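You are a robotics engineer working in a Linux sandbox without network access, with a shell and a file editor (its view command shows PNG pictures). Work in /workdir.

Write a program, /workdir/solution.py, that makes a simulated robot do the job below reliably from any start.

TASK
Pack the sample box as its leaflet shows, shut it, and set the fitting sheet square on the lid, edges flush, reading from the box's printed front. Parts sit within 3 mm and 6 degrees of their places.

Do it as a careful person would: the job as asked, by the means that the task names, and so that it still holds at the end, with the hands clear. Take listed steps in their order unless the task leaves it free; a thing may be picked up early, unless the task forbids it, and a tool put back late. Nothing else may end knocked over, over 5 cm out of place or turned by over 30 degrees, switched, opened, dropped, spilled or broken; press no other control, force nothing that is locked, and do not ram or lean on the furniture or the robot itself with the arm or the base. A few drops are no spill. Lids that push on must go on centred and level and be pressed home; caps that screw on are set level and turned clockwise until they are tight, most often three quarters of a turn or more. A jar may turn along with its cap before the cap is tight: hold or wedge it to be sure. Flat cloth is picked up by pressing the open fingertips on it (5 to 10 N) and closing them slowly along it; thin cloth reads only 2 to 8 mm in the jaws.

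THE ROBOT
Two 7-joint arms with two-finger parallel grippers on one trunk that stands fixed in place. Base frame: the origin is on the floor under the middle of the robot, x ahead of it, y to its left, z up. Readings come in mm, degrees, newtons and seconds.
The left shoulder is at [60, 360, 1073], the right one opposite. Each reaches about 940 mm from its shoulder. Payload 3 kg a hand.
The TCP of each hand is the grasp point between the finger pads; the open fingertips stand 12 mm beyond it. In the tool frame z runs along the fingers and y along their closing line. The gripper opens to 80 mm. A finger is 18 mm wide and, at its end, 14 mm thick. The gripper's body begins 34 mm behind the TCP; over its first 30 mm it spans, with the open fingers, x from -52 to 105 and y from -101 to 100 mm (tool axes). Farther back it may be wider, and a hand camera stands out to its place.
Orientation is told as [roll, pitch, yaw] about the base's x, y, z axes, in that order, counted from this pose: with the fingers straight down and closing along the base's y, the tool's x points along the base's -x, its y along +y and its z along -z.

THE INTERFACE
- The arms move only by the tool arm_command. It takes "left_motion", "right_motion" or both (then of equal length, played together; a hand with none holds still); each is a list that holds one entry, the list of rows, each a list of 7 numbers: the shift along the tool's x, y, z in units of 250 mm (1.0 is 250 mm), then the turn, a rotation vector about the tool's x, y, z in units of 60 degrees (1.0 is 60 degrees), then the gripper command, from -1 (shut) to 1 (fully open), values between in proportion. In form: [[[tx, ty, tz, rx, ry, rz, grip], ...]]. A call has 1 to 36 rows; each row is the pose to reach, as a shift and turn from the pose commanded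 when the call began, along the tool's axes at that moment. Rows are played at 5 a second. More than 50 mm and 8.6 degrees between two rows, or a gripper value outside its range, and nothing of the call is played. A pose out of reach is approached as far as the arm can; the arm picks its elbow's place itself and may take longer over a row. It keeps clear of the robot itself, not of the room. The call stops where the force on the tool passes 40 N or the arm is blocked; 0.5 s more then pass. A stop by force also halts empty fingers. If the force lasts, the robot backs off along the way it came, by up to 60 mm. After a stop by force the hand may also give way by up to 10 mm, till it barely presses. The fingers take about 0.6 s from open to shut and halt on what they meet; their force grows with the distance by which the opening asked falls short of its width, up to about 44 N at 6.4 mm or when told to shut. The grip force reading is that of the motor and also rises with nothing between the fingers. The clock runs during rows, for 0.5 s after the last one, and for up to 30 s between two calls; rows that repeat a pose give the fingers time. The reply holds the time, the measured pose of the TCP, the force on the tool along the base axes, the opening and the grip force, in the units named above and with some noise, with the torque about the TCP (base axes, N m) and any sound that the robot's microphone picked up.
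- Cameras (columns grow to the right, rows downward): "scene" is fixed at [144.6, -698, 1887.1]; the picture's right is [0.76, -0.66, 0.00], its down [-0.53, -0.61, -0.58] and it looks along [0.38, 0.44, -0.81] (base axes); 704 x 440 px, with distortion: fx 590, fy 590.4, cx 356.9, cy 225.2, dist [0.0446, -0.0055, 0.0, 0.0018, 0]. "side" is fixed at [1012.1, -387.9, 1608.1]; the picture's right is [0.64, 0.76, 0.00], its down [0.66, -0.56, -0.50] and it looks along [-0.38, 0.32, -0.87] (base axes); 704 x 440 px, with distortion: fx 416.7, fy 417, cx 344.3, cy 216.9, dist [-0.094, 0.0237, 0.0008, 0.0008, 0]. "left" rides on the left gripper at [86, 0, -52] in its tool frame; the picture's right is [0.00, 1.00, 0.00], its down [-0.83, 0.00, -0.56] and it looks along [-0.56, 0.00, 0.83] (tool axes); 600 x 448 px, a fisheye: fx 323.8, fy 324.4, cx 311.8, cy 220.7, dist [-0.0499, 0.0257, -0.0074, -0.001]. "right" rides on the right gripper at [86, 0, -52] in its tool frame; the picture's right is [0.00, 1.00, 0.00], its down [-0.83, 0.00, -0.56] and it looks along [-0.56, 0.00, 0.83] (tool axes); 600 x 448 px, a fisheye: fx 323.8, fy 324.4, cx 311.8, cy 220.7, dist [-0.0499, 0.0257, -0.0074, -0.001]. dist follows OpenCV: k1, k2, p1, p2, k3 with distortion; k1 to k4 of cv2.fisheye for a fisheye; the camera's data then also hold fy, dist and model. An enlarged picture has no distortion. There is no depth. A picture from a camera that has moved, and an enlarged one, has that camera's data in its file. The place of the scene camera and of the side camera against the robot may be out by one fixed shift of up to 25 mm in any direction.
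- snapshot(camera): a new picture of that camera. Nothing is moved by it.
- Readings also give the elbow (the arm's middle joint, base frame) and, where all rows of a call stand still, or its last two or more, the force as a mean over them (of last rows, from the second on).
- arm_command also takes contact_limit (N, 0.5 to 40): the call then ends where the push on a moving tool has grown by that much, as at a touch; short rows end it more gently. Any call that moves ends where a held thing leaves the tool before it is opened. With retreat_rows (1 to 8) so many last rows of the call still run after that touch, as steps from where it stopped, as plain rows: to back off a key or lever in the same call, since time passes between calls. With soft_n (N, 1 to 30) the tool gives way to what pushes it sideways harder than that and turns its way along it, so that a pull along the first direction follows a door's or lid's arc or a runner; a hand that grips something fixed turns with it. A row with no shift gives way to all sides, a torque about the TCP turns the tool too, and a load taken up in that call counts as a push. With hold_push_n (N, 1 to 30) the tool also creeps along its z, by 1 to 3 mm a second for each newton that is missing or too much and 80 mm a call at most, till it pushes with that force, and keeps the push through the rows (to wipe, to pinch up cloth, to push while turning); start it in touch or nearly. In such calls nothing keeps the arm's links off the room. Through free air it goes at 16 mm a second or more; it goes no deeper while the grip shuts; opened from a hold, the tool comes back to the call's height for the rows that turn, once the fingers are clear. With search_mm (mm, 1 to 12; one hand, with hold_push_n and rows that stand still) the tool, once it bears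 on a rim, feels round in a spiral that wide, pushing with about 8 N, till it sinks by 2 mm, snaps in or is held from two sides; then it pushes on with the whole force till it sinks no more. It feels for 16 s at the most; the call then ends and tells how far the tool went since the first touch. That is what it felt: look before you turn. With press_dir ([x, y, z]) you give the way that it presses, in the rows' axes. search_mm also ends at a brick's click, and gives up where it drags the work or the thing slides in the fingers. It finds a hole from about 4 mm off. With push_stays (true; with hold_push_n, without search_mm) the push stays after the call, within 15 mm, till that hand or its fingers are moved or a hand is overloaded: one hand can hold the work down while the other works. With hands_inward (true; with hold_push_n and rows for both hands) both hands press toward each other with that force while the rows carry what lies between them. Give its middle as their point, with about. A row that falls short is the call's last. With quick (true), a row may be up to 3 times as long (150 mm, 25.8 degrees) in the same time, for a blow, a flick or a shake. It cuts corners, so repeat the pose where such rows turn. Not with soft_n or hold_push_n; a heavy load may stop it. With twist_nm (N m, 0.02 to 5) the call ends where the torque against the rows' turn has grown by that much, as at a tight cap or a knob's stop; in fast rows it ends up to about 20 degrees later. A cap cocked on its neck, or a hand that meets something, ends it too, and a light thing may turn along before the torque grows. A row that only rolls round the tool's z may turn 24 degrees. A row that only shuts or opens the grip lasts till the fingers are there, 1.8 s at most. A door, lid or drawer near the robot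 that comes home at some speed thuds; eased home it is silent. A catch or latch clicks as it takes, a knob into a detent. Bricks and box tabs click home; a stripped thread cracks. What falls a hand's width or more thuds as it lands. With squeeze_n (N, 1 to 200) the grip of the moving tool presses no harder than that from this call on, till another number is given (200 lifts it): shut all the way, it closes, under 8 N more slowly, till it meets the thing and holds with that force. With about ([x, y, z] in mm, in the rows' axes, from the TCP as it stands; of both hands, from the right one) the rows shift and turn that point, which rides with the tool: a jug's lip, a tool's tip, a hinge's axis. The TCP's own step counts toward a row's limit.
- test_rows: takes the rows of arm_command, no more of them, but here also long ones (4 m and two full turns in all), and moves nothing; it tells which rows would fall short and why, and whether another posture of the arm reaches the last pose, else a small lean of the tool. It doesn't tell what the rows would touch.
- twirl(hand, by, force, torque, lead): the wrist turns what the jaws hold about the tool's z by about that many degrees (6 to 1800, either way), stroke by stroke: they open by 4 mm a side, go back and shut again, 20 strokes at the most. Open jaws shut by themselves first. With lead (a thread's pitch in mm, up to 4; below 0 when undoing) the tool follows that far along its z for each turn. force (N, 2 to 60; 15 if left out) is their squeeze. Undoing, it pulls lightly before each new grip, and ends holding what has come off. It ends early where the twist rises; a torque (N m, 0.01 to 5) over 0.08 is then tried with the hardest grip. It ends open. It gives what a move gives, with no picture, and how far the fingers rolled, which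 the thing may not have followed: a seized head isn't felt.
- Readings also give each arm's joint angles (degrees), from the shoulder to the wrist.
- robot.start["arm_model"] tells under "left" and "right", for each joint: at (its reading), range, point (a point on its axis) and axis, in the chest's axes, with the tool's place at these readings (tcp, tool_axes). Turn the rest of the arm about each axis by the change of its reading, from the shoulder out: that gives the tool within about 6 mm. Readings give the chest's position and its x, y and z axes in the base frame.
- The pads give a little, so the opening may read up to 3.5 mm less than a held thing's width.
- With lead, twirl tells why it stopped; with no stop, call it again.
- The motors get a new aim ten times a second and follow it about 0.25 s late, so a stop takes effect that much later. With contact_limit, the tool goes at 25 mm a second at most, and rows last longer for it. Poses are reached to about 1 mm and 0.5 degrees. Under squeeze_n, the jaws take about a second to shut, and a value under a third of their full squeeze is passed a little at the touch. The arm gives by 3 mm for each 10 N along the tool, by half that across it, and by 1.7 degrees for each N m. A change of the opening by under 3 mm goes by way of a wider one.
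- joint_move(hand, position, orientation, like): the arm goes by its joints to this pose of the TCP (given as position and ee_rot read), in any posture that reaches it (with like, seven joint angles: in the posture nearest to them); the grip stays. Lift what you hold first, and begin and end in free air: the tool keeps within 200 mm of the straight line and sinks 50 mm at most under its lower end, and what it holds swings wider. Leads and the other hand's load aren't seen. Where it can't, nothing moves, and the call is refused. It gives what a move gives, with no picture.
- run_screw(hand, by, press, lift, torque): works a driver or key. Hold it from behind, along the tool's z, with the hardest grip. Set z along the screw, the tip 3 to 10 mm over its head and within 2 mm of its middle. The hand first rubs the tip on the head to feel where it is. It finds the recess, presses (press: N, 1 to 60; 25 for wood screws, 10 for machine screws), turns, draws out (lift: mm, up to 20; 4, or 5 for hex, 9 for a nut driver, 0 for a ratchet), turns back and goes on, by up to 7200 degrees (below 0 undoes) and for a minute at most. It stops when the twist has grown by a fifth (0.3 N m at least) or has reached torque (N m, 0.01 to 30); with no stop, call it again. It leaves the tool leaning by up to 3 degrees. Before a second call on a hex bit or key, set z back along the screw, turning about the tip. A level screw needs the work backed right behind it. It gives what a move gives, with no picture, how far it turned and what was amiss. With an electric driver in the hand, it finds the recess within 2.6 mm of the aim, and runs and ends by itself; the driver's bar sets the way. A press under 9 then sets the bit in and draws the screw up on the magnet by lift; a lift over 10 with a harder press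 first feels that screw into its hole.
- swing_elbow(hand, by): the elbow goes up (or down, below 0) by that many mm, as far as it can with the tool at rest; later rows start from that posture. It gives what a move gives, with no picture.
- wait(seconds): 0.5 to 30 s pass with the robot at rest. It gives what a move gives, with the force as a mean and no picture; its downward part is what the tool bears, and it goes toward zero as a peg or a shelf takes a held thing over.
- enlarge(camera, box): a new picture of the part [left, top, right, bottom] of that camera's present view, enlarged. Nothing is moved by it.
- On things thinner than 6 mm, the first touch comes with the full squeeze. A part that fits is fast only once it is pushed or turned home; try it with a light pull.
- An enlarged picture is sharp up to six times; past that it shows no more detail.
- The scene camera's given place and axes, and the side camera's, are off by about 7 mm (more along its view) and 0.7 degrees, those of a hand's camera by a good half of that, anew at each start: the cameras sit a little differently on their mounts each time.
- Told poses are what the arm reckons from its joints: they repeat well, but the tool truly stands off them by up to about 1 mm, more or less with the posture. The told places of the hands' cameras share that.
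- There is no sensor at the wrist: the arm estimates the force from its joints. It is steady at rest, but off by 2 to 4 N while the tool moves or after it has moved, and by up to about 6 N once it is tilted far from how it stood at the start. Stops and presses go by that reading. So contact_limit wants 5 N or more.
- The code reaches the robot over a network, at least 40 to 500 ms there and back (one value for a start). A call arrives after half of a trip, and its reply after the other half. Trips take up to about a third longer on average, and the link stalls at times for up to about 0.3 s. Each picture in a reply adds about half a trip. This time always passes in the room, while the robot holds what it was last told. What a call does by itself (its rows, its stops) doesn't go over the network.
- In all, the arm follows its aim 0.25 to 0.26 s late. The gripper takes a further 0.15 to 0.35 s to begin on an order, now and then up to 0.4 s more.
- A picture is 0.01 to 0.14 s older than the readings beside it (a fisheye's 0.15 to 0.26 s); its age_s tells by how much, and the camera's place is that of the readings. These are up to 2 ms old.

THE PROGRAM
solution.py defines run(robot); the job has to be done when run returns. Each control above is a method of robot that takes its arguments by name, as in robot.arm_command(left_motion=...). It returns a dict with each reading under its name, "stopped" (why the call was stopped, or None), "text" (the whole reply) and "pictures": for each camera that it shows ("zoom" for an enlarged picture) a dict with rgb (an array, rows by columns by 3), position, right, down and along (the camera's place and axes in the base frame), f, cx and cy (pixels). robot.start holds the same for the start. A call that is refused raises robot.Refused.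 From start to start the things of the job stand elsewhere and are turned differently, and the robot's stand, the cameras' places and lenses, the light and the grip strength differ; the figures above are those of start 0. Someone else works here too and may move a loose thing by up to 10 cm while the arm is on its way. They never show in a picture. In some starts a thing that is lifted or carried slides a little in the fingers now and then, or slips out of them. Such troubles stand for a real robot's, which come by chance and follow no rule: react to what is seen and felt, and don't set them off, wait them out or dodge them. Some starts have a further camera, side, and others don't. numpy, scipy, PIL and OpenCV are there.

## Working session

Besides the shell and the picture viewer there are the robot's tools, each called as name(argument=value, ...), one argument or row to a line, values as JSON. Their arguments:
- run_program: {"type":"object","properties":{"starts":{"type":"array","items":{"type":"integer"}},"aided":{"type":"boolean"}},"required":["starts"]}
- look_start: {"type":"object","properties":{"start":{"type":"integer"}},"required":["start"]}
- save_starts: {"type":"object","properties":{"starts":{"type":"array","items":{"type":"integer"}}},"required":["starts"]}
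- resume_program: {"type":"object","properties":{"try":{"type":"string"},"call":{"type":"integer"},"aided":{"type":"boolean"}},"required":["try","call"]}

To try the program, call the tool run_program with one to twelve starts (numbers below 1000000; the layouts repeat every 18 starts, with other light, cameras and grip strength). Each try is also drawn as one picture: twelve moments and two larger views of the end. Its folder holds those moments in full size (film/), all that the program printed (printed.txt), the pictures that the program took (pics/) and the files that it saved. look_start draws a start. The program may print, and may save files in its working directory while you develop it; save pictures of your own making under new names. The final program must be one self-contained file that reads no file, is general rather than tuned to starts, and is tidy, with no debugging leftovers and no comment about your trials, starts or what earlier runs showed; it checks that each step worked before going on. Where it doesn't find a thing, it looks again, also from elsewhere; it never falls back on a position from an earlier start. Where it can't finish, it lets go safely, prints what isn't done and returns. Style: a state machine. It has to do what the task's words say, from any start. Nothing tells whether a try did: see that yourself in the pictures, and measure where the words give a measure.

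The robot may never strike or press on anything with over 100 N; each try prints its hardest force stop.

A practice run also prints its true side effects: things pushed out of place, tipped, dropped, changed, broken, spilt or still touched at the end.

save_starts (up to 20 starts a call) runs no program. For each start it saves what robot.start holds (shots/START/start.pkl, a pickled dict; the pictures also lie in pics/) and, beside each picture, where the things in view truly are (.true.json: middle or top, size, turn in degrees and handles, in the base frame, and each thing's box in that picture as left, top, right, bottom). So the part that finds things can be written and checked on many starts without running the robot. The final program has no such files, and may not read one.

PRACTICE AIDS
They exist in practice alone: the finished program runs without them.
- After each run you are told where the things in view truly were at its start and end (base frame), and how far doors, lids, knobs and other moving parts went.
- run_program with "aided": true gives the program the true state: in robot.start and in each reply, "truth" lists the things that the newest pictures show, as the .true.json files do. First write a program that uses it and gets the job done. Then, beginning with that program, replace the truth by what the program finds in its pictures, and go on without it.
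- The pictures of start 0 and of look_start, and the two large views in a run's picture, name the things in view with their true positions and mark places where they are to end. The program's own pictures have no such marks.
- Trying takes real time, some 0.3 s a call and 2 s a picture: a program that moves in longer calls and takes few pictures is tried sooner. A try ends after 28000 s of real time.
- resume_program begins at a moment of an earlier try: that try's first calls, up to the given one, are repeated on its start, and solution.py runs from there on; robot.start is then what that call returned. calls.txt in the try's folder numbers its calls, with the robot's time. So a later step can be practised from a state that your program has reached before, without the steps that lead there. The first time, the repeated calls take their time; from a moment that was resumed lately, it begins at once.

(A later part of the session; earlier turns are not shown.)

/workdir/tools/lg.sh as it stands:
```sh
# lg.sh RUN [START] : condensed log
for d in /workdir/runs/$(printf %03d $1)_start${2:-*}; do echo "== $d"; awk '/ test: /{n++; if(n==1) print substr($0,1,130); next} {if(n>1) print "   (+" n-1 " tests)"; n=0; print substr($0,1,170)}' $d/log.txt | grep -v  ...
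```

run_program(
  starts=[8,12,2,16],
  aided=true,
)

```text
start 8: the program ran to its end; ended at 766 s after 346 calls; force stops 1, the hardest at 40 N; side effects: none; picture: runs/057_start8/film.png
truly, at the start (base frame, mm): white sample box middle [621.0, -32.0, 759.0], turned -83.0 degrees; sample rail middle [794.0, -274.0, 740.0], turned 100.0 degrees; large show block middle [716.0, -212.0, 743.0], turned -67.0 degrees; medium show block middle [510.0, -344.0, 741.0], turned 4.0 degrees; small show block middle [621.0, -208.0, 740.0], turned 87.0 degrees; yellow grease pot middle [496.0, -194.0, 744.0], turned -152.0 degrees; white cap pot middle [637.0, -328.0, 743.0], turned 80.0 degrees; orange seal pack middle [569.0, -259.0, 742.0], turned 96.0 degrees; fitting sheet middle [659.0, 192.0, 765.0], turned 5.0 degrees; sheet rest middle [659.0, 192.0, 747.0], turned -79.0 degrees; sample box lid middle [766.0, -13.0, 827.0], turned to 150.0 degrees (shut 0.0, open 150.0); green magnet head middle [634.0, -438.0, 781.0], turned -90.0 degrees; blue camera head middle [572.0, -438.0, 779.0], turned -90.0 degrees; red probe head middle [696.0, -438.0, 775.0], turned -90.0 degrees; tool block middle [665.0, -438.0, 763.0], turned -90.0 degrees; yellow nozzle head middle [758.0, -438.0, 776.0], turned -90.0 degrees
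truly, at the end (base frame, mm): white sample box middle [619.0, -32.0, 759.0], turned -83.0 degrees; sample rail middle [664.0, -26.0, 764.0], turned 98.0 degrees; large show block middle [611.0, 25.0, 767.0], turned -83.0 degrees; medium show block middle [620.0, -45.0, 765.0], turned 98.0 degrees; small show block middle [628.0, -103.0, 764.0], turned 96.0 degrees; yellow grease pot middle [564.0, 23.0, 768.0], turned -31.0 degrees; white cap pot middle [580.0, -100.0, 767.0], turned -25.0 degrees; orange seal pack middle [570.0, -39.0, 766.0], turned 97.0 degrees; fitting sheet middle [659.0, 192.0, 765.0], turned 5.0 degrees; blue camera head middle [572.0, -438.0, 779.0], turned -90.0 degrees; green magnet head middle [634.0, -438.0, 781.0], turned -90.0 degrees; red probe head middle [696.0, -438.0, 775.0], turned -90.0 degrees; dock post middle [645.0, -528.0, 775.0], turned -94.0 degrees; tool block middle [665.0, -438.0, 763.0], turned -90.0 degrees
truly, parts that move: sample box lid turns from 0 (shut) to 150 (open) degrees: 150 at the start, 150 to 150 on the way, 150 at the end
The rail slipped out of the fingers. | The small block slipped out of the fingers. | The medium block slipped out of the fingers. | The large block slipped out of the fingers. | The orange pack slipped out of the fingers. | Not done: shut the lid, set the sheet on the lid

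start 12: the program ran to its end; ended at 648 s after 323 calls; force stops 0; side effects: none; picture: runs/057_start12/film.png
truly, at the start (base frame, mm): white sample box middle [631.0, 101.0, 759.0], turned -91.0 degrees; sample rail middle [791.0, -196.0, 740.0], turned 8.0 degrees; large show block middle [474.0, -37.0, 743.0], turned -151.0 degrees; medium show block middle [656.0, -186.0, 741.0], turned 20.0 degrees; small show block middle [471.0, -143.0, 740.0], turned 117.0 degrees; yellow grease pot middle [643.0, -86.0, 744.0], turned -89.0 degrees; white cap pot middle [512.0, 44.0, 743.0], turned 7.0 degrees; orange seal pack middle [569.0, -101.0, 742.0], turned 142.0 degrees; fitting sheet middle [707.0, 348.0, 765.0], turned 8.0 degrees; green magnet head middle [634.0, -288.0, 781.0], turned -90.0 degrees; blue camera head middle [572.0, -288.0, 779.0], turned -90.0 degrees; red probe head middle [696.0, -288.0, 775.0], turned -90.0 degrees; tool block middle [665.0, -288.0, 763.0], turned -90.0 degrees; yellow nozzle head middle [758.0, -288.0, 776.0], turned -90.0 degrees; sheet rest middle [707.0, 348.0, 747.0], turned -76.0 degrees; dock post middle [645.0, -378.0, 775.0], turned -94.0 degrees
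truly, at the end (base frame, mm): white sample box middle [629.0, 104.0, 759.0], turned -113.0 degrees; sample rail middle [672.0, 86.0, 764.0], turned 68.0 degrees; large show block middle [652.0, 157.0, 767.0], turned -114.0 degrees; medium show block middle [624.0, 92.0, 765.0], turned -114.0 degrees; small show block middle [600.0, 37.0, 764.0], turned 66.0 degrees; yellow grease pot middle [610.0, 179.0, 768.0], turned 55.0 degrees; white cap pot middle [561.0, 65.0, 767.0], turned 16.0 degrees; orange seal pack middle [585.0, 124.0, 766.0], turned -113.0 degrees; fitting sheet middle [707.0, 348.0, 765.0], turned 8.0 degrees; blue camera head middle [572.0, -288.0, 779.0], turned -90.0 degrees; green magnet head middle [634.0, -288.0, 781.0], turned -90.0 degrees; dock post middle [645.0, -378.0, 775.0], turned -94.0 degrees; red probe head middle [696.0, -288.0, 775.0], turned -90.0 degrees; dock beam middle [560.0, -598.0, 747.0], turned -90.0 degrees; tool block middle [665.0, -288.0, 763.0], turned -90.0 degrees; beam rest middle [560.0, -598.0, 736.0], turned -90.0 degrees
truly, parts that move: sample box lid turns from 0 (shut) to 150 (open) degrees: 150 at the start, 150 to 150 on the way, 150 at the end
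The small block slipped out of the fingers. | The medium block slipped out of the fingers. | The yellow pot slipped out of the fingers. | Not done: shut the lid, set the sheet on the lid

start 2: the program ran to its end; ended at 448 s after 234 calls; force stops 0; side effects: none; picture: runs/057_start2/film.png
truly, at the start (base frame, mm): white sample box middle [643.0, -8.0, 759.0], turned -98.0 degrees; sample rail middle [800.0, -215.0, 740.0], turned -48.0 degrees; large show block middle [669.0, -236.0, 743.0], turned -90.0 degrees; medium show block middle [574.0, -249.0, 741.0], turned 75.0 degrees; small show block middle [673.0, -314.0, 740.0], turned -111.0 degrees; yellow grease pot middle [486.0, 23.0, 744.0], turned 130.0 degrees; white cap pot middle [467.0, -138.0, 743.0], turned -177.0 degrees; orange seal pack middle [563.0, -176.0, 742.0], turned -110.0 degrees; fitting sheet middle [708.0, 239.0, 765.0], turned -26.0 degrees; blue camera head middle [572.0, -388.0, 779.0], turned -90.0 degrees; green magnet head middle [634.0, -388.0, 781.0], turned -90.0 degrees; red probe head middle [696.0, -388.0, 775.0], turned -90.0 degrees; dock post middle [645.0, -478.0, 775.0], turned -94.0 degrees; tool block middle [665.0, -388.0, 763.0], turned -90.0 degrees; sample box lid middle [788.0, -28.0, 827.0], turned to 150.0 degrees (shut 0.0, open 150.0); yellow nozzle head middle [758.0, -388.0, 776.0], turned -90.0 degrees
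truly, at the end (base frame, mm): white sample box middle [643.0, -8.0, 759.0], turned -97.0 degrees; sample rail middle [688.0, -15.0, 764.0], turned -98.0 degrees; large show block middle [677.0, -209.0, 743.0], turned -151.0 degrees; medium show block middle [574.0, -249.0, 741.0], turned 75.0 degrees; small show block middle [500.0, 244.0, 749.0], turned -42.0 degrees; yellow grease pot middle [486.0, 23.0, 744.0], turned 130.0 degrees; white cap pot middle [467.0, -138.0, 743.0], turned -177.0 degrees; orange seal pack middle [563.0, -176.0, 742.0], turned -110.0 degrees; fitting sheet middle [708.0, 239.0, 765.0], turned -26.0 degrees; blue camera head middle [572.0, -388.0, 779.0], turned -90.0 degrees; green magnet head middle [634.0, -388.0, 781.0], turned -90.0 degrees; dock post middle [645.0, -478.0, 775.0], turned -94.0 degrees; red probe head middle [696.0, -388.0, 775.0], turned -90.0 degrees; tool block middle [665.0, -388.0, 763.0], turned -90.0 degrees
truly, parts that move: sample box lid turns from 0 (shut) to 150 (open) degrees: 150 at the start, 150 to 150 on the way, 150 at the end
The rail slipped out of the fingers. | The small block slipped out of the fingers. | Stopped: could not set the small block down | Not done: pack the small block, pack the medium block, pack the large block, pack the white pot, pack the oran

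start 16: the program ran to its end; ended at 860 s after 332 calls; force stops 0; side effects: none; picture: runs/057_start16/film.png
truly, at the start (base frame, mm): white sample box middle [628.0, 15.0, 759.0], turned -96.0 degrees; sample rail middle [800.0, -107.0, 740.0], turned 42.0 degrees; large show block middle [482.0, -113.0, 743.0], turned -72.0 degrees; medium show block middle [507.0, -232.0, 741.0], turned 86.0 degrees; small show block middle [639.0, -166.0, 740.0], turned 56.0 degrees; yellow grease pot middle [651.0, -301.0, 744.0], turned -163.0 degrees; white cap pot middle [813.0, -264.0, 743.0], turned 27.0 degrees; orange seal pack middle [561.0, -198.0, 742.0], turned -105.0 degrees; fitting sheet middle [680.0, 250.0, 765.0], turned -11.0 degrees; sheet rest middle [680.0, 250.0, 747.0], turned -95.0 degrees; blue camera head middle [572.0, -388.0, 779.0], turned -90.0 degrees; green magnet head middle [634.0, -388.0, 781.0], turned -90.0 degrees; sample box lid middle [773.0, 0.0, 827.0], turned to 150.0 degrees (shut 0.0, open 150.0); red probe head middle [696.0, -388.0, 775.0], turned -90.0 degrees; tool block middle [665.0, -388.0, 763.0], turned -90.0 degrees; dock post middle [645.0, -478.0, 775.0], turned -94.0 degrees
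truly, at the end (base frame, mm): white sample box middle [626.0, 17.0, 759.0], turned -96.0 degrees; sample rail middle [672.0, 12.0, 764.0], turned 84.0 degrees; large show block middle [631.0, 74.0, 767.0], turned -96.0 degrees; medium show block middle [624.0, 4.0, 765.0], turned -95.0 degrees; small show block middle [619.0, -54.0, 764.0], turned 84.0 degrees; yellow grease pot middle [585.0, 83.0, 768.0], turned 96.0 degrees; white cap pot middle [573.0, -40.0, 767.0], turned -172.0 degrees; orange seal pack middle [577.0, 21.0, 766.0], turned -96.0 degrees; fitting sheet middle [680.0, 250.0, 765.0], turned -11.0 degrees; blue camera head middle [572.0, -388.0, 779.0], turned -90.0 degrees; green magnet head middle [634.0, -388.0, 781.0], turned -90.0 degrees; dock post middle [645.0, -478.0, 775.0], turned -94.0 degrees; red probe head middle [696.0, -388.0, 775.0], turned -90.0 degrees; tool block middle [665.0, -388.0, 763.0], turned -90.0 degrees
truly, parts that move: sample box lid turns from 0 (shut) to 150 (open) degrees: 150 at the start, 150 to 150 on the way, 150 at the end
The rail slipped out of the fingers. | The small block slipped out of the fingers. | The medium block slipped out of the fingers. | The large block slipped out of the fingers. | The white pot slipped out of the fingers. | The orange pack slipped out of the fingers. | The yellow pot slipped out of the fingers. | Not done: shut the lid, set the sheet on the lid
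```

```bash
cd /workdir && for s in 8 12 16; do echo "== $s"; grep -h "close_on\|STOP\|forced\|settle\|check_landing\|set_aside\|drag\|Packed\|search" runs/057_start$s/log.txt | sed 's/ t=[0-9]*//; s/  */ /g; s/in row.*hand)://; s/out \[.*//' | cut -c1-105; done | head -150
```

```text
== 8
#27 close_on 100 [-0. 0. -0.] jaws 36.0 
 forced drop [ 2. -1.]
 settle rail [669. -27. 769.] z [-0.01 0.07 1. ] turns 0 truth ([669.0, -27.0, 769.0], 98.0, 4)
#52 drag rail r
 #58 STOP  the force on the tool passed its limit at 4
 settle rail [662. -26. 764.] z [0.02 0. 1. ] turns 0 truth ([662.0, -26.0, 764.0], 97.0, 0)
#74 check_landing 
Packed the rail.
#91 close_on 87 [-0. 0. -0.] jaws 42.0 
 settle small block [ 631. -259. 740.] z [0. 0. 1.] turns 0 truth ([631.0, -259.0, 740.0], 86.0, 0)
#105 close_on 86 [ 0. -0. -0.] jaws 42.0 
 forced drop [-1. 4.]
 settle small block [ 628. -101. 769.] z [ 0.02 -0.3 0.95] turns 0 truth ([628.0, -101.0, 769.0], 95.0, 1
#129 close_on 95 [-0. 0. 0.] jaws 35.06626712782937 
Packed the small block.
#152 close_on 4 [ 0. -8. -0.] jaws 50.0 
 forced drop [ 0. -2.]
 settle medium block [620. -45. 770.] z [-0.04 0.2 0.98] turns 0 truth ([620.0, -45.0, 770.0], 99.0, 12)
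#173 check_landing 
#179 close_on 99 [-5. 0. 0.] jaws 45.07792722007482 
Packed the medium block.
#202 close_on 114 [-0. 0. 0.] jaws 60.0 
 forced drop [ 3. -1.]
 settle large block [615. 23. 776.] z [-0. -0. 1.] turns 0 truth ([616.0, 24.0, 777.0], -83.0, 0)
#226 close_on 97 [-0. 0. 0.] jaws 60.04695256423776 
Packed the large block.
#249 close_on -68 [-0. -0. -0.] jaws 42.0 
Packed the white pot.
#273 close_on 6 [-0. -0. 0.] jaws 66.0 
 forced drop [-4. 2.]
 settle orange pack [567. -37. 776.] z [-0. -0. 1.] turns 0 truth ([567.0, -37.0, 776.0], -83.0, 0)
#297 close_on 7 [ 0. -0. 0.] jaws 59.0 
 #312 STOP  the force on the tool changed by as much as 
Packed the orange pack.
#324 close_on 67 [ 0. -0. 0.] jaws 48.0 
Packed the yellow pot.
== 12
 settle rail [ 887. -224. 740.] z [0. 0. 1.] turns 0 truth ([885.0, -224.0, 740.0], 7.0, 0)
#42 close_on 7 [ 0. -16. 0.] jaws 36.0 
#50 set_aside rail r
#61 close_on 7 [ 0. -8. 0.] jaws 36.0 
Packed the rail.
#85 close_on 117 [ 0. -0. 0.] jaws 42.0 
 forced drop [-2. -1.]
 settle small block [635. 27. 764.] z [-0. 0. 1.] turns 0 truth ([635.0, 28.0, 764.0], 89.0, 0)
#105 check_landing 
Packed the small block.
#112 close_on -70 [-0. -0. 0.] jaws 66.0 
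 forced drop [ 1. -1.]
 settle medium block [634. 86. 770.] z [-0.3 0.01 0.95] turns 0 truth ([634.0, 87.0, 770.0], 88.0, 18)
#135 close_on -30 [-0. 36. 0.] jaws 80.0 
#144 set_aside medium block r
 settle white pot [503. 50. 743.] z [0. 0. 1.] turns 0 truth ([504.0, 50.0, 743.0], 24.0, 0)
 settle medium block [512. 138. 742.] z [0. 0. 1.] turns 0 truth ([512.0, 138.0, 741.0], -119.0, 0)
#162 close_on 151 [ 0. 0. -0.] jaws 66.0 
 #177 STOP  the force on the tool changed by as much as 
Packed the medium block.
#189 close_on 29 [ 0. -0. -0.] jaws 60.00000000000001 
Packed the large block.
#212 close_on 165 [ 0. 8. -0.] jaws 42.0 
Packed the white pot.
#235 close_on 52 [-0. -0. -0.] jaws 66.0 
Packed the orange pack.
#258 close_on 74 [-0. 0. -0.] jaws 48.0 
 forced drop [-2. -0.]
 settle yellow pot [612. 179. 772.] z [ 0.43 -0.24 0.87] turns 0 truth ([611.0, 179.0, 773.0], -9.0, 31)
#279 check_landing 
#285 close_on 150 [ 0. 16. -0.] jaws 41.0 
#293 set_aside yellow pot r
#304 close_on 90 [-0. -0. 0.] jaws 48.0 
Packed the yellow pot.
== 16
#22 drag rail r
 #27 STOP  the force on the tool changed by as much as 
#36 close_on 42 [-0. 0. 0.] jaws 36.0 
 forced drop [ 1. -2.]
 settle white pot [ 883. -304. 743.] z [0. 0. 1.] turns 0 truth ([884.0, -305.0, 743.0], 37.0, 0)
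 settle rail [676. 8. 769.] z [0. 0.07 1. ] turns 0 truth ([676.0, 9.0, 769.0], 85.0, 4)
#64 drag rail r
 settle rail [669. 12. 764.] z [-0.01 0. 1. ] turns 0 truth ([669.0, 12.0, 764.0], 84.0, 0)
#86 check_landing 
Packed the rail.
#103 close_on 56 [ 0. -0. 0.] jaws 42.00000000000001 
 forced drop [ 0. -2.]
 settle small block [618. -55. 764.] z [-0. 0.01 1. ] turns 0 truth ([619.0, -54.0, 764.0], 84.0, 0)
#123 check_landing 
Packed the small block.
#130 close_on -4 [ 0. -0. 0.] jaws 66.0 
 forced drop [-2. -0.]
 settle medium block [625. 3. 770.] z [ 0.29 -0.03 0.96] turns 0 truth ([625.0, 4.0, 770.0], -96.0, 18)
#150 check_landing 
#156 close_on -6 [-5. 0. -0.] jaws 61.12159220186194 
Packed the medium block.
#177 close_on 108 [0. 0. 0.] jaws 60.0 
 forced drop [-2. -2.]
 settle large block [630. 71. 777.] z [0. 0. 1.] turns 0 truth ([630.0, 72.0, 777.0], -96.0, 0)
#202 close_on 84 [-0. 0. -0.] jaws 60.0009099736454 
Packed the large block.
#225 close_on 15 [ 0. -16. 0.] jaws 42.0 
 forced drop [1. 0.]
 settle white pot [573. -40. 766.] z [ 0. -0.01 1. ] turns 0 truth ([573.0, -40.0, 767.0], -172.0, 0)
#246 check_landing 
Packed the white pot.
#253 close_on -15 [-0. -0. -0.] jaws 66.0 
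 forced drop [ 0. -3.]
 settle orange pack [577. 21. 770.] z [0.03 0.19 0.98] turns 0 truth ([577.0, 21.0, 771.0], 84.0, 12)
#274 check_landing 
#280 close_on -6 [-11. -0. -0.] jaws 61.39418352732387 
Packed the orange pack.
#304 close_on -81 [-0. -0. -0.] jaws 48.0 
 forced drop [-2. 1.]
 settle yellow pot [585. 83. 766.] z [-0. -0. 1.] turns 0 truth ([585.0, 83.0, 768.0], 96.0, 0)
#326 check_landing 
Packed the yellow pot.
```

```bash
cd /workdir && grep -v "no box" runs/057_start2/log.txt | sed 's/  */ /g; s/np.float64//g' | cut -c1-150 | sed -n '12,75p'
```

```text
#22 t=38 pick rail r
 elbow [-18.6, -35.7, 11.0, 147.3, 6.1, 68.3, -12.2]
#27 t=62 close_on 132 [ 0. -0. -0.] jaws 36.0 out [0. 0. 1.]
 grip 20.0
 v035 held w 20.0 d [-1.09 0.81 0.19] [-0.08 -0.01 0.27] 
 forced drop [-1. 1.]
#38 t=79 dropped 
The rail slipped out of the fingers.
 doubt rail [685. -14. 774.] truth ([686.0, -14.0, 764.0], -98.0, 0)
#39 t=81 examine 
 settle rail [687. -14. 765.] z [-0.01 0. 1. ] turns 0 truth ([686.0, -14.0, 764.0], -98.0, 0)
#50 t=129 check_landing 
 v053 pocket [-0.64 2.26 -0.01] [-0. -0.01 -0.41]
 v054 pocket [-0.66 2.19 0.01] [-0. -0.01 -0.35]
Packed the rail.
#54 t=150 centre_rail 
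 v064 pocket [-0.86 -0.23 0.02] [ 0. -0. -0.08]
#64 t=165 centre_rail 
#64 t=165 pick large block r
#67 t=170 close_on 90 [-0. 0. -0.] jaws 60.0 out [0. 0. 1.]
 grip 43.7
 v075 held w 43.7 d [-0.63 0.43 -0.1 ] [-0.16 -0.21 0.06] in box [-280.85 -55.97 31.37] [0.13 0.03 6.66]
#75 t=180 set_aside large block r
 parking [ 60. -195. 12.97] [ 0. 0. 36.68] ((29.30929957046793), array([-0.16, 0.21, -0. ]))
 v078 held w 43.7 d [0.02 0.03 0.04] [-0.06 0.02 -0.07] in box [-253.53 -59.95 29.49] [ 0.18 0.04 -53.22]
 #79 STOP in row 12 (right hand): the force on the tool changed by as much as
 #79 short right [1.16 0.36] joints [13.8, 42.7, -0.1, 105.3, -0.1, 32.2, -15.6] F [0.8, 0.4, -1.0] w 43.7
#83 t=193 pick small block r
#86 t=196 close_on 69 [-0. 36. 0.] jaws 42.0 out [0. 0. 1.]
 grip 25.5
 v094 held w 25.5 d [0.27 0.42 0.11] [-0.09 0.08 0.02] 
#94 t=206 set_aside small block r
 parking [ 135. -255. 10.01] [ 0. 0. 136.04] ((128.69262156538235), array([-0.07, 35.92, -0. ]))
 v097 held w 25.5 d [-0.22 0.03 0.06] [-0.01 0.18 -0.02] 
 #98 STOP in row 12 (right hand): the force on the tool changed by as much as
 #98 short right [1.57 0.38] joints [16.9, 49.6, -8.1, 97.1, -58.7, 29.9, -65.2] F [3.0, -2.1, 1.5] w 25.5
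#102 t=219 pick small block r
#105 t=222 close_on 129 [-0. 16. -0.] jaws 42.0 out [0. 0. 1.]
 grip 25.5
 v113 held w 17.8 d None 
#114 t=234 dropped 
The small block slipped out of the fingers.
 doubt small block [ 745. -278. 740.] truth ([769.0, -237.0, 740.0], -162.0, 180)
 #115 STOP in row 1 (right hand): the held thing left the tool; the commanded 
 #115 short right [59.5 0.1] joints [0.0, 43.1, 9.1, 98.1, -35.3, 35.5, -94.5] F [1.0, -1.7, -1.1] w 0.0
#115 t=235 examine 
 settle small block [ 770. -237. 740.] z [ 0. -0. -1.] turns 2 truth ([769.0, -237.0, 740.0], -162.0, 180)
#128 t=275 pick small block r
#131 t=294 close_on 17 [ -0. -24. -0.] jaws 42.00000000000001 out [0. 0. 1.]
 grip 25.9
 v139 held w 25.9 d None 
#140 t=306 set_aside small block r
 parking [-120. -240. 19.] [ 72.96 66.84 -72.96] ((77.57874433868109), array([ 0., 60., -0.]))
 v143 held w 25.9 d None 
 #145 STOP in row 13 (right hand): the force on the tool changed by as much as
 #145 short right [4.7 0.21] joints [25.8, 43.0, 7.0, 110.8, -42.5, 82.5, -15.9] F [3.4, -0.1, 3.9] w 25.9
#146 t=320 set_aside small block r
 parking [-120. -270. 19.] [ 72.87 66.9 -72.87] ((77.69747879611424), array([-0., 60., 0.]))
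 v149 held w 25.9 d None 
 #151 STOP in row 13 (right hand): the force on the tool changed by as much as
 #151 short right [4.61 0.32] joints [24.1, 40.9, 5.8, 115.0, -44.4, 79.6, -15.9] F [4.7, -1.1, 3.5] w 25.9
#152 t=328 set_aside small block r
 parking [-120. -270. 19.] [ 50.53 79.33 -50.53] ((107.60000000000004), array([ 0., 60., -0.]))
 v155 held w 25.9 d None 
```

```bash
cd /workdir; ls runs/057_start2 | head -50; wc -l src/*.py; grep -n "" runs/057_start2/log.txt | sed -n 60,220p | cut -c1-220
```

```text
calls.txt
film
film.png
log.txt
pics
printed.txt
solution.py
v003.json
v003.png
v005.json
v005.png
v007.json
v007.png
v009.json
v009.png
v011.json
v011.png
v013.json
v013.png
v016.json
v016.png
v018.json
v018.png
v020.json
v020.png
v022.json
v022.png
v027.json
v027.png
v035.json
v035.png
v041.json
v041.png
v043.json
v043.png
v046.json
v046.png
v049.json
v049.png
v053.json
v053.png
v054.json
v054.png
v056.json
v056.png
v064.json
v064.png
v067.json
v067.png
v075.json
   343 src/10_base.py
   361 src/20_things.py
   302 src/30_vision.py
   422 src/40_scene.py
   380 src/50_plan.py
   714 src/60_job.py
  2522 total
60:#114 t=234 dropped 
61:The small block slipped out of the fingers.
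62:   doubt small block [ 745. -278.  740.] truth ([769.0, -237.0, 740.0], -162.0, 180)
63:  #115 STOP in row 1 (right hand): the held thing left the tool; the commanded 
64:  #115 short right [59.5  0.1] joints [0.0, 43.1, 9.1, 98.1, -35.3, 35.5, -94.5] F [1.0, -1.7, -1.1] w 0.0
65:#115 t=235 examine 
66:   v117 no box
67:   v123 no box
68:   v127 no box
69:   settle small block [ 770. -237.  740.] z [ 0. -0. -1.] turns 2 truth ([769.0, -237.0, 740.0], -162.0, 180)
70:#128 t=275 pick small block r
71:   v131 no box
72:#131 t=294 close_on  17 [ -0. -24.  -0.] jaws 42.00000000000001 out [0. 0. 1.]
73:   grip 25.9
74:   v139 no box
75:   v139 held w 25.9 d None 
76:#140 t=306 set_aside small block r
77:   parking [-120. -240.   19.] [ 72.96  66.84 -72.96] (np.float64(77.57874433868109), array([ 0., 60., -0.]))
78:   v143 no box
79:   v143 held w 25.9 d None 
80:  #145 STOP in row 13 (right hand): the force on the tool changed by as much as
81:  #145 short right [4.7  0.21] joints [25.8, 43.0, 7.0, 110.8, -42.5, 82.5, -15.9] F [3.4, -0.1, 3.9] w 25.9
82:#146 t=320 set_aside small block r
83:   parking [-120. -270.   19.] [ 72.87  66.9  -72.87] (np.float64(77.69747879611424), array([-0., 60.,  0.]))
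84:   v149 no box
85:   v149 held w 25.9 d None 
86:  #151 STOP in row 13 (right hand): the force on the tool changed by as much as
87:  #151 short right [4.61 0.32] joints [24.1, 40.9, 5.8, 115.0, -44.4, 79.6, -15.9] F [4.7, -1.1, 3.5] w 25.9
88:#152 t=328 set_aside small block r
89:   parking [-120. -270.   19.] [ 50.53  79.33 -50.53] (np.float64(107.60000000000004), array([ 0., 60., -0.]))
90:   v155 no box
91:   v155 held w 25.9 d None 
92:  #157 STOP in row 13 (right hand): the force on the tool changed by as much as
93:  #157 short right [4.87 0.19] joints [26.9, 34.1, 5.5, 130.0, -69.4, 67.7, -16.1] F [3.2, -0.7, 2.9] w 25.9
94:#158 t=337 set_aside small block r
95:   parking [-150.   90.   19.] [ 50.62  79.3  -50.62] (np.float64(107.4845298679972), array([ 0., 60., -0.]))
96:   v161 held w 25.9 d None 
97:  #163 STOP in row 13 (right hand): the force on the tool changed by as much as
98:  #163 short right [4.9  0.06] joints [53.6, 73.6, 11.4, 52.3, -50.6, 103.6, -35.2] F [3.0, -0.3, 2.0] w 25.9
99:#164 t=349 set_aside small block r
100:   parking [-165.     90.     19.24] [ 27.52  86.91 -27.52] (np.float64(137.4845298679972), array([ 0., 60., -0.]))
101:   v167 held w 25.9 d None 
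102:  #169 STOP in row 13 (right hand): the force on the tool changed by as much as
103:  #169 short right [4.84 0.18] joints [52.8, 55.0, 11.3, 88.8, -68.8, 79.5, -34.4] F [2.4, -0.8, 3.1] w 25.9
104:#170 t=358 set_aside small block r
105:   parking [-165.    105.     19.39] [ 50.63  79.29 -50.63] (np.float64(107.5), array([-0., 60.,  0.]))
106:   v173 held w 25.9 d None 
107:  #175 STOP in row 13 (right hand): the force on the tool changed by as much as
108:  #175 short right [4.53 0.25] joints [56.6, 76.3, 9.6, 46.8, -48.5, 105.7, -36.1] F [2.4, 0.4, 3.3] w 25.9
109:#176 t=366 set_aside small block r
110:   parking [-165.   120.    19.4] [ 27.51  86.91 -27.51] (np.float64(137.50840739715855), array([ 0., 60., -0.]))
111:   v179 held w 25.9 d None 
112:  #181 STOP in row 13 (right hand): the force on the tool changed by as much as
113:  #181 short right [4.64 0.19] joints [56.2, 58.9, 9.1, 81.0, -66.2, 80.6, -37.8] F [3.8, -1.1, 2.5] w 25.9
114:#182 t=375 set_aside small block r
115:   parking [-165.    165.     19.46] [ 3.99 89.94 -3.99] (np.float64(167.53047554611715), array([-0., 60.,  0.]))
116:   v185 held w 25.9 d None 
117:  #187 STOP in row 13 (right hand): the force on the tool changed by as much as
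118:  #187 short right [5.03 0.29] joints [56.3, 53.2, 6.6, 92.6, -88.2, 60.4, -40.1] F [2.3, -0.4, 1.0] w 25.9
119:#188 t=384 set_aside small block r
120:   parking [-180.    180.     19.52] [ 4.01 89.93 -4.01] (np.float64(167.48429704006514), array([-0., 60., -0.]))
121:   v191 held w 25.5 d None 
122:  #193 STOP in row 13 (right hand): the force on the tool changed by as much as
123:  #193 short right [4.8  0.41] joints [58.1, 54.6, 7.0, 90.2, -86.6, 62.3, -41.0] F [3.6, -0.1, 1.5] w 25.9
124:#194 t=392 set_aside small block r
125:   parking [-165.    195.     19.46] [ 3.97 89.94 -3.97] (np.float64(167.51190512767621), array([ 0., 60., -0.]))
126:   v197 held w 25.9 d None 
127:  #199 STOP in row 13 (right hand): the force on the tool changed by as much as
128:  #199 short right [4.84 0.28] joints [57.7, 57.0, 6.6, 85.3, -85.5, 61.4, -43.9] F [1.8, -0.2, -0.3] w 25.9
129:#200 t=400 set_aside small block r
130:   parking [-165.    195.     19.46] [ 27.57  86.9  -27.57] (np.float64(137.3583182861089), array([-0., 60., -0.]))
131:   v203 held w 25.5 d [-0.92  0.01  1.31] [ 0.23 14.93 -0.1 ] in box [266.24 162.44  41.86] [ 85.44  44.7  -99.66]
132:#203 t=403 set_aside small block r
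133:   parking [-165.    195.     19.43] [ 27.19  86.99 -27.19] (np.float64(137.62838276238583), array([ 0.04, 51.07,  0.  ]))
134:   v206 held w 25.5 d None 
135:  #208 STOP in row 12 (right hand): the force on the tool changed by as much as
136:  #208 short right [6.87 0.08] joints [57.5, 69.0, 11.2, 59.1, -59.9, 81.6, -48.5] F [2.2, -0.2, 3.2] w 25.9
137:#209 t=411 set_aside small block r
138:   parking [-180.    210.     19.45] [ 3.92 89.94 -3.92] (np.float64(167.36761236005034), array([ 0.04, 51.07, -0.  ]))
139:   v212 held w 25.5 d None 
140:  #214 STOP in row 13 (right hand): the force on the tool changed by as much as
141:  #214 short right [6.91 0.37] joints [55.9, 56.3, 9.0, 84.0, -78.6, 57.3, -50.0] F [3.4, -0.9, 2.6] w 25.5
142:#215 t=419 set_aside small block r
143:   parking [-165.    225.     19.47] [ 3.57 89.95 -3.57] (np.float64(167.8), array([ 0.04, 51.07,  0.  ]))
144:   v218 held w 25.5 d None 
145:  #220 STOP in row 12 (right hand): the force on the tool changed by as much as
146:  #220 short right [7.09 0.27] joints [55.6, 59.1, 8.8, 78.8, -77.3, 56.9, -53.7] F [3.1, 0.3, 1.1] w 25.5
147:#221 t=427 set_aside small block r
148:   parking [-165.    225.     19.48] [ 27.09  87.01 -27.09] (np.float64(137.7481267593016), array([ 0.04, 51.07, -0.  ]))
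149:   v224 held w 25.9 d None 
150:  #226 STOP in row 13 (right hand): the force on the tool changed by as much as
151:  #226 short right [6.77 0.12] joints [61.6, 79.9, 9.1, 39.0, -57.2, 86.5, -55.6] F [5.0, -1.0, 2.8] w 25.9
152:#227 t=435 set_aside small block r
153:Stopped: could not set the small block down
154:  #228 STOP in row 12 (right hand): the force on the tool changed by as much as
155:  #228 short right [25.54  0.14] joints [61.8, 79.8, 8.5, 39.1, -56.3, 86.3, -56.0] F [3.8, -0.1, 2.8] w 25.9
156:  #232 short right [82.  0.] joints [60.7, 61.1, 9.2, 53.2, -55.1, 90.1, -58.9] F [2.5, 0.3, 0.9] w 40.7
157:  #233 short right [676.22 142.1 ] joints [60.7, 61.2, 9.2, 53.1, -55.1, 90.1, -58.9] F [3.0, 0.6, 1.3] w 40.7
158:   posture right [-5.9, -35.4, -0.4, 148.1, -0.2, 67.3, -6.3]
159:Not done: pack the small block, pack the medium block, pack the large block, pack the white pot, pack the orange pack, pack the yellow pot, shut the lid, set the sheet on the lid
160:calls 234 time 448.4 cpu 119
```

```bash
cd /workdir; cat src/60_job.py | sed -n 1,380p
```

```text
# ---------------------------------------------------------------- the job

# Views: the camera's x, y and height, the tool's yaw, and the slant of the line of sight.
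FIRST_VIEWS = ((430, -130, 450, 0, 22), (470, 60, 470, 0, 25), (470, -300, 470, 0, 25))
PART_VIEWS = ((-70, -280, 330, 10, 10), (50, -330, 330, 90, 20), (180, -250, 350, 160, 0), (110, -80, 340, 195, 8))
SLANTED_BOX_VIEW, BOX_VIEW, FRONT_VIEW = (0, 20, 330, -45, 22), (-60, -20, 350, 0, 15), (-170, 0, 320, 0, 35)
CLOSE_BOX_VIEW, SHEET_VIEW = (-40, 0, 250, 0, 10), (-150, 185, 260, -50, 36)
LID_VIEWS = {"right": (140, -210, 340, 100, 25), "left": (10, 130, 340, 10, 12)}
BEHIND_VIEWS = ((190, -190, 340, 110, 25), (210, -50, 360, 150, 0))
LEFT_VIEWS = ((-80, 10, 330, 10, 12), (-90, 230, 330, 0, 12), (20, 300, 330, -90, 18), (130, 170, 340, -175, 5))

PECKS = 0.0, 0.0, -1.0, 1.0, -1.8, 1.8

# Scooping: the sheet's tilt, the fingers' slope and their opening, from under the edge to the grip.
SCOOP = ((2, 40, 80), (6, 33, 70), (10, 26, 56), (14, 20, 40), (18, 19, 20), (20, 20, 8), (20, 20, 0))
LANDING, UNSCOOP = (17, 17, 0), ((17, 17, 8), (13, 20, 40), (10, 26, 66), (8.5, 36, 80))
SCOOP_SLOPE, SCOOP_INSET, PAD_BACK = 42.0, 8.0, 8.0
SCOOP_POSTURE = [40.0, 8.0, -28.0, 137.0, -116.0, 18.0, 46.0]
SHEET_RUN_ON = 15.0  # by this much the sheet runs on over the lid as it is let go


def scoop_pose(sheet, pivot, skew, sheet_tilt, slope, opening):
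    """The tool with its lower pad under the end of a sheet that tilts about a line at this x.

    A skewed hand takes the sheet near its corner, which would otherwise touch the palm.
    """
    arm = pivot + SHEET_LENGTH / 2 - SCOOP_INSET
    touch = shift(pivot - arm * cos(sheet_tilt), -1.3 * skew, arm * sin(sheet_tilt) - SHEET_THICKNESS)
    slant = turn(y=sheet_tilt) @ turn(z=skew) @ turn(y=slope - sheet_tilt - 90)
    return sheet @ touch @ slant @ tool_pose((0, 0, 0), -90) @ shift(0, opening / 2, PAD_BACK)


class Job:
    """The state machine. Each state is a method that returns the next one."""

    def __init__(self, robot):
        self.robot = robot
        self.scene = Scene()
        self.right, self.left = (Arm(robot, name) for name in HANDS)
        self.planners = {arm: Planner(self.scene, arm) for arm in (self.right, self.left)}
        self.arm = self.right
        self.attempts = Counter()
        self.part = self.hold = self.span = None
        self.sheet_hold = None
        self.holding_lid = self.sheet_set = False

    @property
    def planner(self):
        return self.planners[self.arm]

    def laden(self, arm):
        return arm is self.arm and self.hold is not None

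    def run(self):
        state = self.survey
        try:
            while state:
                if self.scene.astray and not self.holding_lid:
                    self.find_box()
                state = state()
        except (Trouble, self.robot.Refused) as trouble:
            print("Stopped:", trouble)
            self.let_go()
        for arm in (self.right, self.left):
            self.park(arm)
        self.report()

    def attempt(self, what, limit):
        self.attempts[what] += 1
        if self.attempts[what] > limit:
            raise Trouble(f"could not {what}")

    def report(self):
        left_over = [f"pack the {part.name}" for part in PARTS if part not in self.scene.packed]
        left_over += ["shut the lid"] * bool(self.scene.lid) + ["set the sheet on the lid"] * (not self.sheet_set)
        print("Not done: " + ", ".join(left_over) if left_over else "Done.")

    # Moving about and looking

    def soar(self, arm, goal, jaws):
        """Rises above everything and goes to a pose that is as high, by the joints if the straight way ends at a limit."""
        rise = CRUISE - arm.pose[2, 3]
        if rise > 30:
            arm.move(shift(z=rise) @ arm.pose)
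        return arm.move(goal, jaws=jaws) or not arm.stopped and arm.take_posture(goal, HOME_POSTURE)

    def park(self, arm):
        goal = arm.viewpoint(np.array([330, 400 * arm.side, TABLE + 420]), 0, tilt(arm.mount))
        for _ in range(2):
            if gap(arm.pose, goal)[0] > 30:
                self.soar(arm, goal, arm.jaws)
        return gap(arm.pose, goal)[0] < 100

    def make_room(self, arm):
        """Only one arm at a time moves over the bench."""
        if not self.holding_lid and not self.park(self.left if arm is self.right else self.right):
            raise Trouble("one arm is in the way of the other")

    def fly(self, arm, goal):
        self.make_room(arm)
        return self.soar(arm, goal, arm.jaws if self.laden(arm) else FULL_OPENING)

    def travel(self, arm, goal, jaws=None, load=()):
        self.make_room(arm)
        opening = arm.opening if jaws is None else max(jaws, arm.opening)
        stops = self.planners[arm].route(goal, opening, load)
        return stops is not None and arm.move(*stops, jaws=jaws, step=25.0 if load else 40.0)

    def look(self, arm):
        """Takes a picture and brings the scene up to date with it."""
        view = arm.picture()
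        if self.laden(arm):
            view.blinds.append((arm.pose @ self.hold, self.part.half + 2))
        view.shows_box = self.scene.take_in(view)
        if self.scene.ground:
            self.scene.review(view)
        return view

    def viewpoint(self, arm, spot, frame=None):
        frame = self.scene.box if frame is None else frame
        return arm.viewpoint(carry(frame, spot[:3]), heading(frame) + spot[3], spot[4])

    def look_from(self, arm, spot, frame=None):
        self.fly(arm, self.viewpoint(arm, spot, frame))
        return self.look(arm)

    def look_into_pocket(self, part):
        return self.look_from(self.right, (part.pocket[0] - 50, part.pocket[1] / 2, 240, 0, 15))

    def find_box(self):
        for spot in FIRST_VIEWS:
            view = self.look_from(self.right, spot, shift(z=TABLE))
            if view.shows_box:
                return view
        raise Trouble("the box is not to be seen")

    def take_stock(self, views):
        """Looks for every part that is unaccounted for, and maps the ground."""
        for part in self.missing():
            self.scene.find_part(part, views)
        for view in views:
            self.scene.map_ground(view)

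    def missing(self):
        return [part for part in PARTS if part not in {**self.scene.packed, **self.scene.loose, **self.scene.doubtful}]

    def measure_lid(self, arm):
        for spot in (LID_VIEWS[arm.name], FRONT_VIEW):
            angle = self.scene.lid_angle(self.look_from(arm, spot))
            if angle is not None:
                self.scene.lid = 0.0 if angle < 2.0 else LID_OPEN if angle > LID_OPEN - 10 else angle
                return self.scene.lid
        raise Trouble("the lid is not to be seen")

    def find_sheet(self, views):
        """Looks for the sheet on its rest, on the shut lid and on the bench."""
        heights = [REST_SIZE[2]] + [LID_TOP] * (not self.scene.lid) + [0.0]
        self.scene.sheet = None
        if not any(self.scene.find_sheet(views, height + SHEET_THICKNESS) for height in heights):
            return False
        if self.sheet_lies_at(REST_SIZE[2]):
            self.scene.rest = self.scene.sheet @ shift(z=-SHEET_THICKNESS - REST_SIZE[2] / 2)
        return True

    def sheet_lies_at(self, height):
        return abs(self.scene.sheet[2, 3] - TABLE - height) < 6

    # States: taking stock

    def survey(self):
        views = [self.find_box()] + [self.look_from(self.right, spot) for spot in (SLANTED_BOX_VIEW, *PART_VIEWS)]
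        left_views = [self.look_from(self.left, spot) for spot in LEFT_VIEWS]
        for fixture in FIXTURES:
            self.scene.find_fixture(fixture, views + left_views)
        self.find_sheet(left_views)
        self.take_stock(views + left_views)
        return self.choose

    def tactic(self, part, lid):
        """The state, arm and part with which to get at this part, with the lid at this angle, or None."""
        planners = [planner for arm, planner in self.planners.items() if arm is self.right or lid == LID_OPEN]
        near = [other for other, pose in self.scene.loose.items()
                if other is not part and gap(pose, self.scene.loose[part])[0] < 130]
        for state, plan in ((self.pick, Planner.best_grasp), (self.drag, Planner.dragging)):
            for planner in planners:
                if plan(planner, part, [], lid):
                    return state, planner.arm, part
            for planner, other in product(planners, near):
                if planner.best_grasp(other, lid=lid) and plan(planner, part, [other], lid):
                    return self.pick, planner.arm, other
        return None

    def choose(self):
        """Decides which part to take up next and how, and whether the lid has to make way for it."""
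        scene = self.scene
        waiting = [part for part in PARTS if part not in scene.packed]
        if scene.doubtful:
            return self.examine
        if not waiting:
            return self.inspect
        for planner in self.planners.values():
            planner.verdicts.clear()
        if self.holding_lid:
            tactics = (self.tactic(part, LID_AJAR) for part in waiting if part in scene.loose and not self.tactic(part, LID_OPEN))
            state, self.arm, self.part = next(filter(None, tactics), (self.open_lid, self.right, None))
            return state
        self.part = waiting[0]
        if self.part in scene.loose:
            tactic = self.tactic(self.part, LID_OPEN)
            if tactic:
                state, self.arm, self.part = tactic
                return state
            if self.tactic(self.part, LID_AJAR):
                return self.hold_lid
            self.arm = self.right
            if self.planner.inching(self.part):
                return self.drag
            del scene.loose[self.part]
        return self.search

    def search(self):
        """Looks over the bench again; a part that is nowhere on it lies under the lid."""
        self.attempt(f"find the {self.part.name} where a hand can take it", 5)
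        views = []
        for spot in (*PART_VIEWS, BOX_VIEW):
            views.append(self.look_from(self.right, spot))
            if self.scene.find_part(self.part, views[-1:]):
                break
        self.take_stock(views)
        return self.hold_lid if self.part in self.missing() and not self.holding_lid else self.choose

    def examine(self):
        """Looks at a doubtful part from several sides, until it is clear where it lies and which way up."""
        arm, scene = self.right, self.scene
        part = next(iter(scene.doubtful))
        self.attempt(f"make out how the {part.name} lies", 20)
        views, level, weight = [], [], 0.0

        def likeliest():
            return max((scene.weigh(part, guess, views) for guess in guesses), key=lambda verdict: verdict[0])

        for tool in self.planners[arm].peeks(part):
            self.travel(arm, tool, FULL_OPENING)
            views.append(self.look(arm))
            level += scene.guesses(part, views[-1])
            guesses = level + (scene.perches(part, views) if len(views) > 1 else [])
            if guesses:
                arm.enlarge(views[-1], carry(likeliest()[2], CORNERS * part.half))
                weight, marked, pose = likeliest()
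                if weight:
                    scene.doubtful[part] = pose
                if marked and part is not RAIL and (len(views) > 2 or not part.aloft(pose)):
                    break
        scene.settle(part, weight > 0)
        for view in views:
            scene.map_ground(view)
        self.part = part
        return self.check_landing if part is scene.due and scene.near_seat(part) else self.choose

    def check_landing(self):
        """A part that has fallen right into its pocket is left there."""
        scene, view = self.scene, self.look_into_pocket(self.part)
        if not scene.near_seat(self.part) or scene.fit_in_box(self.part, view) is None:
            return self.choose
        del scene.loose[self.part]
        self.arm = self.right
        return self.check_pocket

    # States: the lid

    def take_lid(self):
        """Takes the lid's side edge loosely between the left fingers; tells whether that worked."""
        arm, scene = self.left, self.scene
        self.look_from(arm, LID_VIEWS["left"])
        box, (pose, opening) = scene.box, cage(scene.box, scene.lid)
        if self.travel(arm, shift(*40 * box[:3, 1]) @ pose, opening + 30):
            self.look(arm)
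            self.holding_lid = scene.box_stands_at(box) and arm.move(pose, step=15.0, contact_limit=8) and arm.grip(opening)
            if not self.holding_lid:
                self.leave_lid()
        return self.holding_lid

    def lead_lid(self, to):
        scene = self.scene
        poses, openings = zip(*(cage(scene.box, angle) for angle in np.linspace(scene.lid, to, int(abs(to - scene.lid) / 4) + 2)))
        self.left.play(poses, openings)
        scene.lid = to
        scene.doubt_box(2.0)

    def leave_lid(self):
        arm = self.left
        arm.move(shift(*40 * self.scene.box[:3, 1]) @ arm.pose, step=10.0)
        arm.move(shift(z=90) @ arm.pose)
        self.holding_lid = False

    def lay_lid_back(self):
        self.park(self.right)
        self.lead_lid(LID_OPEN - 2)
        self.left.grip(self.left.jaws + 25)
        self.leave_lid()
        self.scene.lid = LID_OPEN

    def hold_lid(self):
        """Holds the lid ajar with the left hand, so that the right one gets at what lay under it."""
        self.attempt("get at what lies under the lid", 5)
        if self.take_lid():
            self.lead_lid(LID_AJAR)
            self.take_stock([self.look_from(self.right, spot) for spot in BEHIND_VIEWS])
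        return self.choose

    def open_lid(self):
        self.attempt("open the lid again", 7)
        if self.holding_lid or self.take_lid():
            self.lay_lid_back()
        if not self.measure_lid(self.left):
            raise Trouble("the lid fell shut")
        return self.choose if self.scene.lid == LID_OPEN else self.open_lid

    def shut_lid(self):
        self.attempt("shut the lid", 3)
        if self.take_lid():
            self.lead_lid(LID_AJAR)
            self.leave_lid()
            self.scene.lid = 0.0
        return self.shut_lid if self.measure_lid(self.left) > LID_AJAR else self.press_lid

    def press_lid(self):
        """Presses the lid home near its front edge."""
        arm, scene = self.left, self.scene
        self.attempt("press the lid home", 3)
        home = scene.box @ tool_pose((25 - BOX_DEPTH / 2, 0, LID_TOP + TIP))
        if self.travel(arm, shift(z=15 + BOX_DEPTH * sin(scene.lid)) @ home, 0.0):
            arm.move(shift(z=-6) @ home, step=3.0, contact_limit=12)
            arm.move(shift(z=40) @ home, step=15.0)
        return self.press_lid if self.measure_lid(arm) else self.locate_sheet

    # States: the parts

    def pick(self):
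        arm, part, scene = self.arm, self.part, self.scene
        self.attempt(f"pick up the {part.name}", 16)
        arm.raise_elbow()
        for _ in range(3):
            planned = scene.loose[part]
            grasp = next((grasp for grasp in self.planner.grasps(part, planned, self.planner.room([part]))
                          if arm.can_follow([grasp.stand_off, grasp.tool])), None)
            if grasp is None or not self.travel(arm, grasp.stand_off, grasp.jaws):
                self.planner.blocked += [grasp.tool] if grasp else []
                del scene.loose[part]
                break
            view = self.look(arm)
            if part not in scene.loose or scene.astray:
                break
            moved = scene.loose[part] @ inverse(planned)
            tool = view.aim(moved @ grasp.tool)
            if gap(tool, grasp.tool)[0] < 3 and self.planner.clear(self.planner.room([part]), tool, grasp.jaws, 1):
                return self.close_on(grasp, tool)
        return self.choose

    def drag(self):
        """Slides a part out of a tight corner under the fingertips."""
        arm, part, scene = self.arm, self.part, self.scene
        self.attempt(f"slide the {part.name} out", 5)
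        planned, (tool, slide) = scene.loose[part], self.planner.dragging(part) or self.planner.inching(part)
        if self.travel(arm, shift(z=STAND_OFF) @ tool, 0.0):
            self.look(arm)
            if part in scene.loose and gap(planned, scene.loose[part])[0] < 4 and not scene.astray:
                self.slide(arm, tool, slide, 9.0)
                scene.loose[part] = slide @ planned
                arm.grip(FULL_OPENING / 2)
                self.look(arm)
        return self.choose

    def slide(self, arm, tool, motion, force):
        """Sets the fingertips on a thing at this pose, moves them while they press, and lifts them off.

        A thing turns under them only while it slides, so they go round small loops as they turn.
        """
        arm.move(shift(z=8) @ tool, step=20.0)
        arm.move(shift(z=-2) @ tool, step=1.5, contact_limit=5)
```

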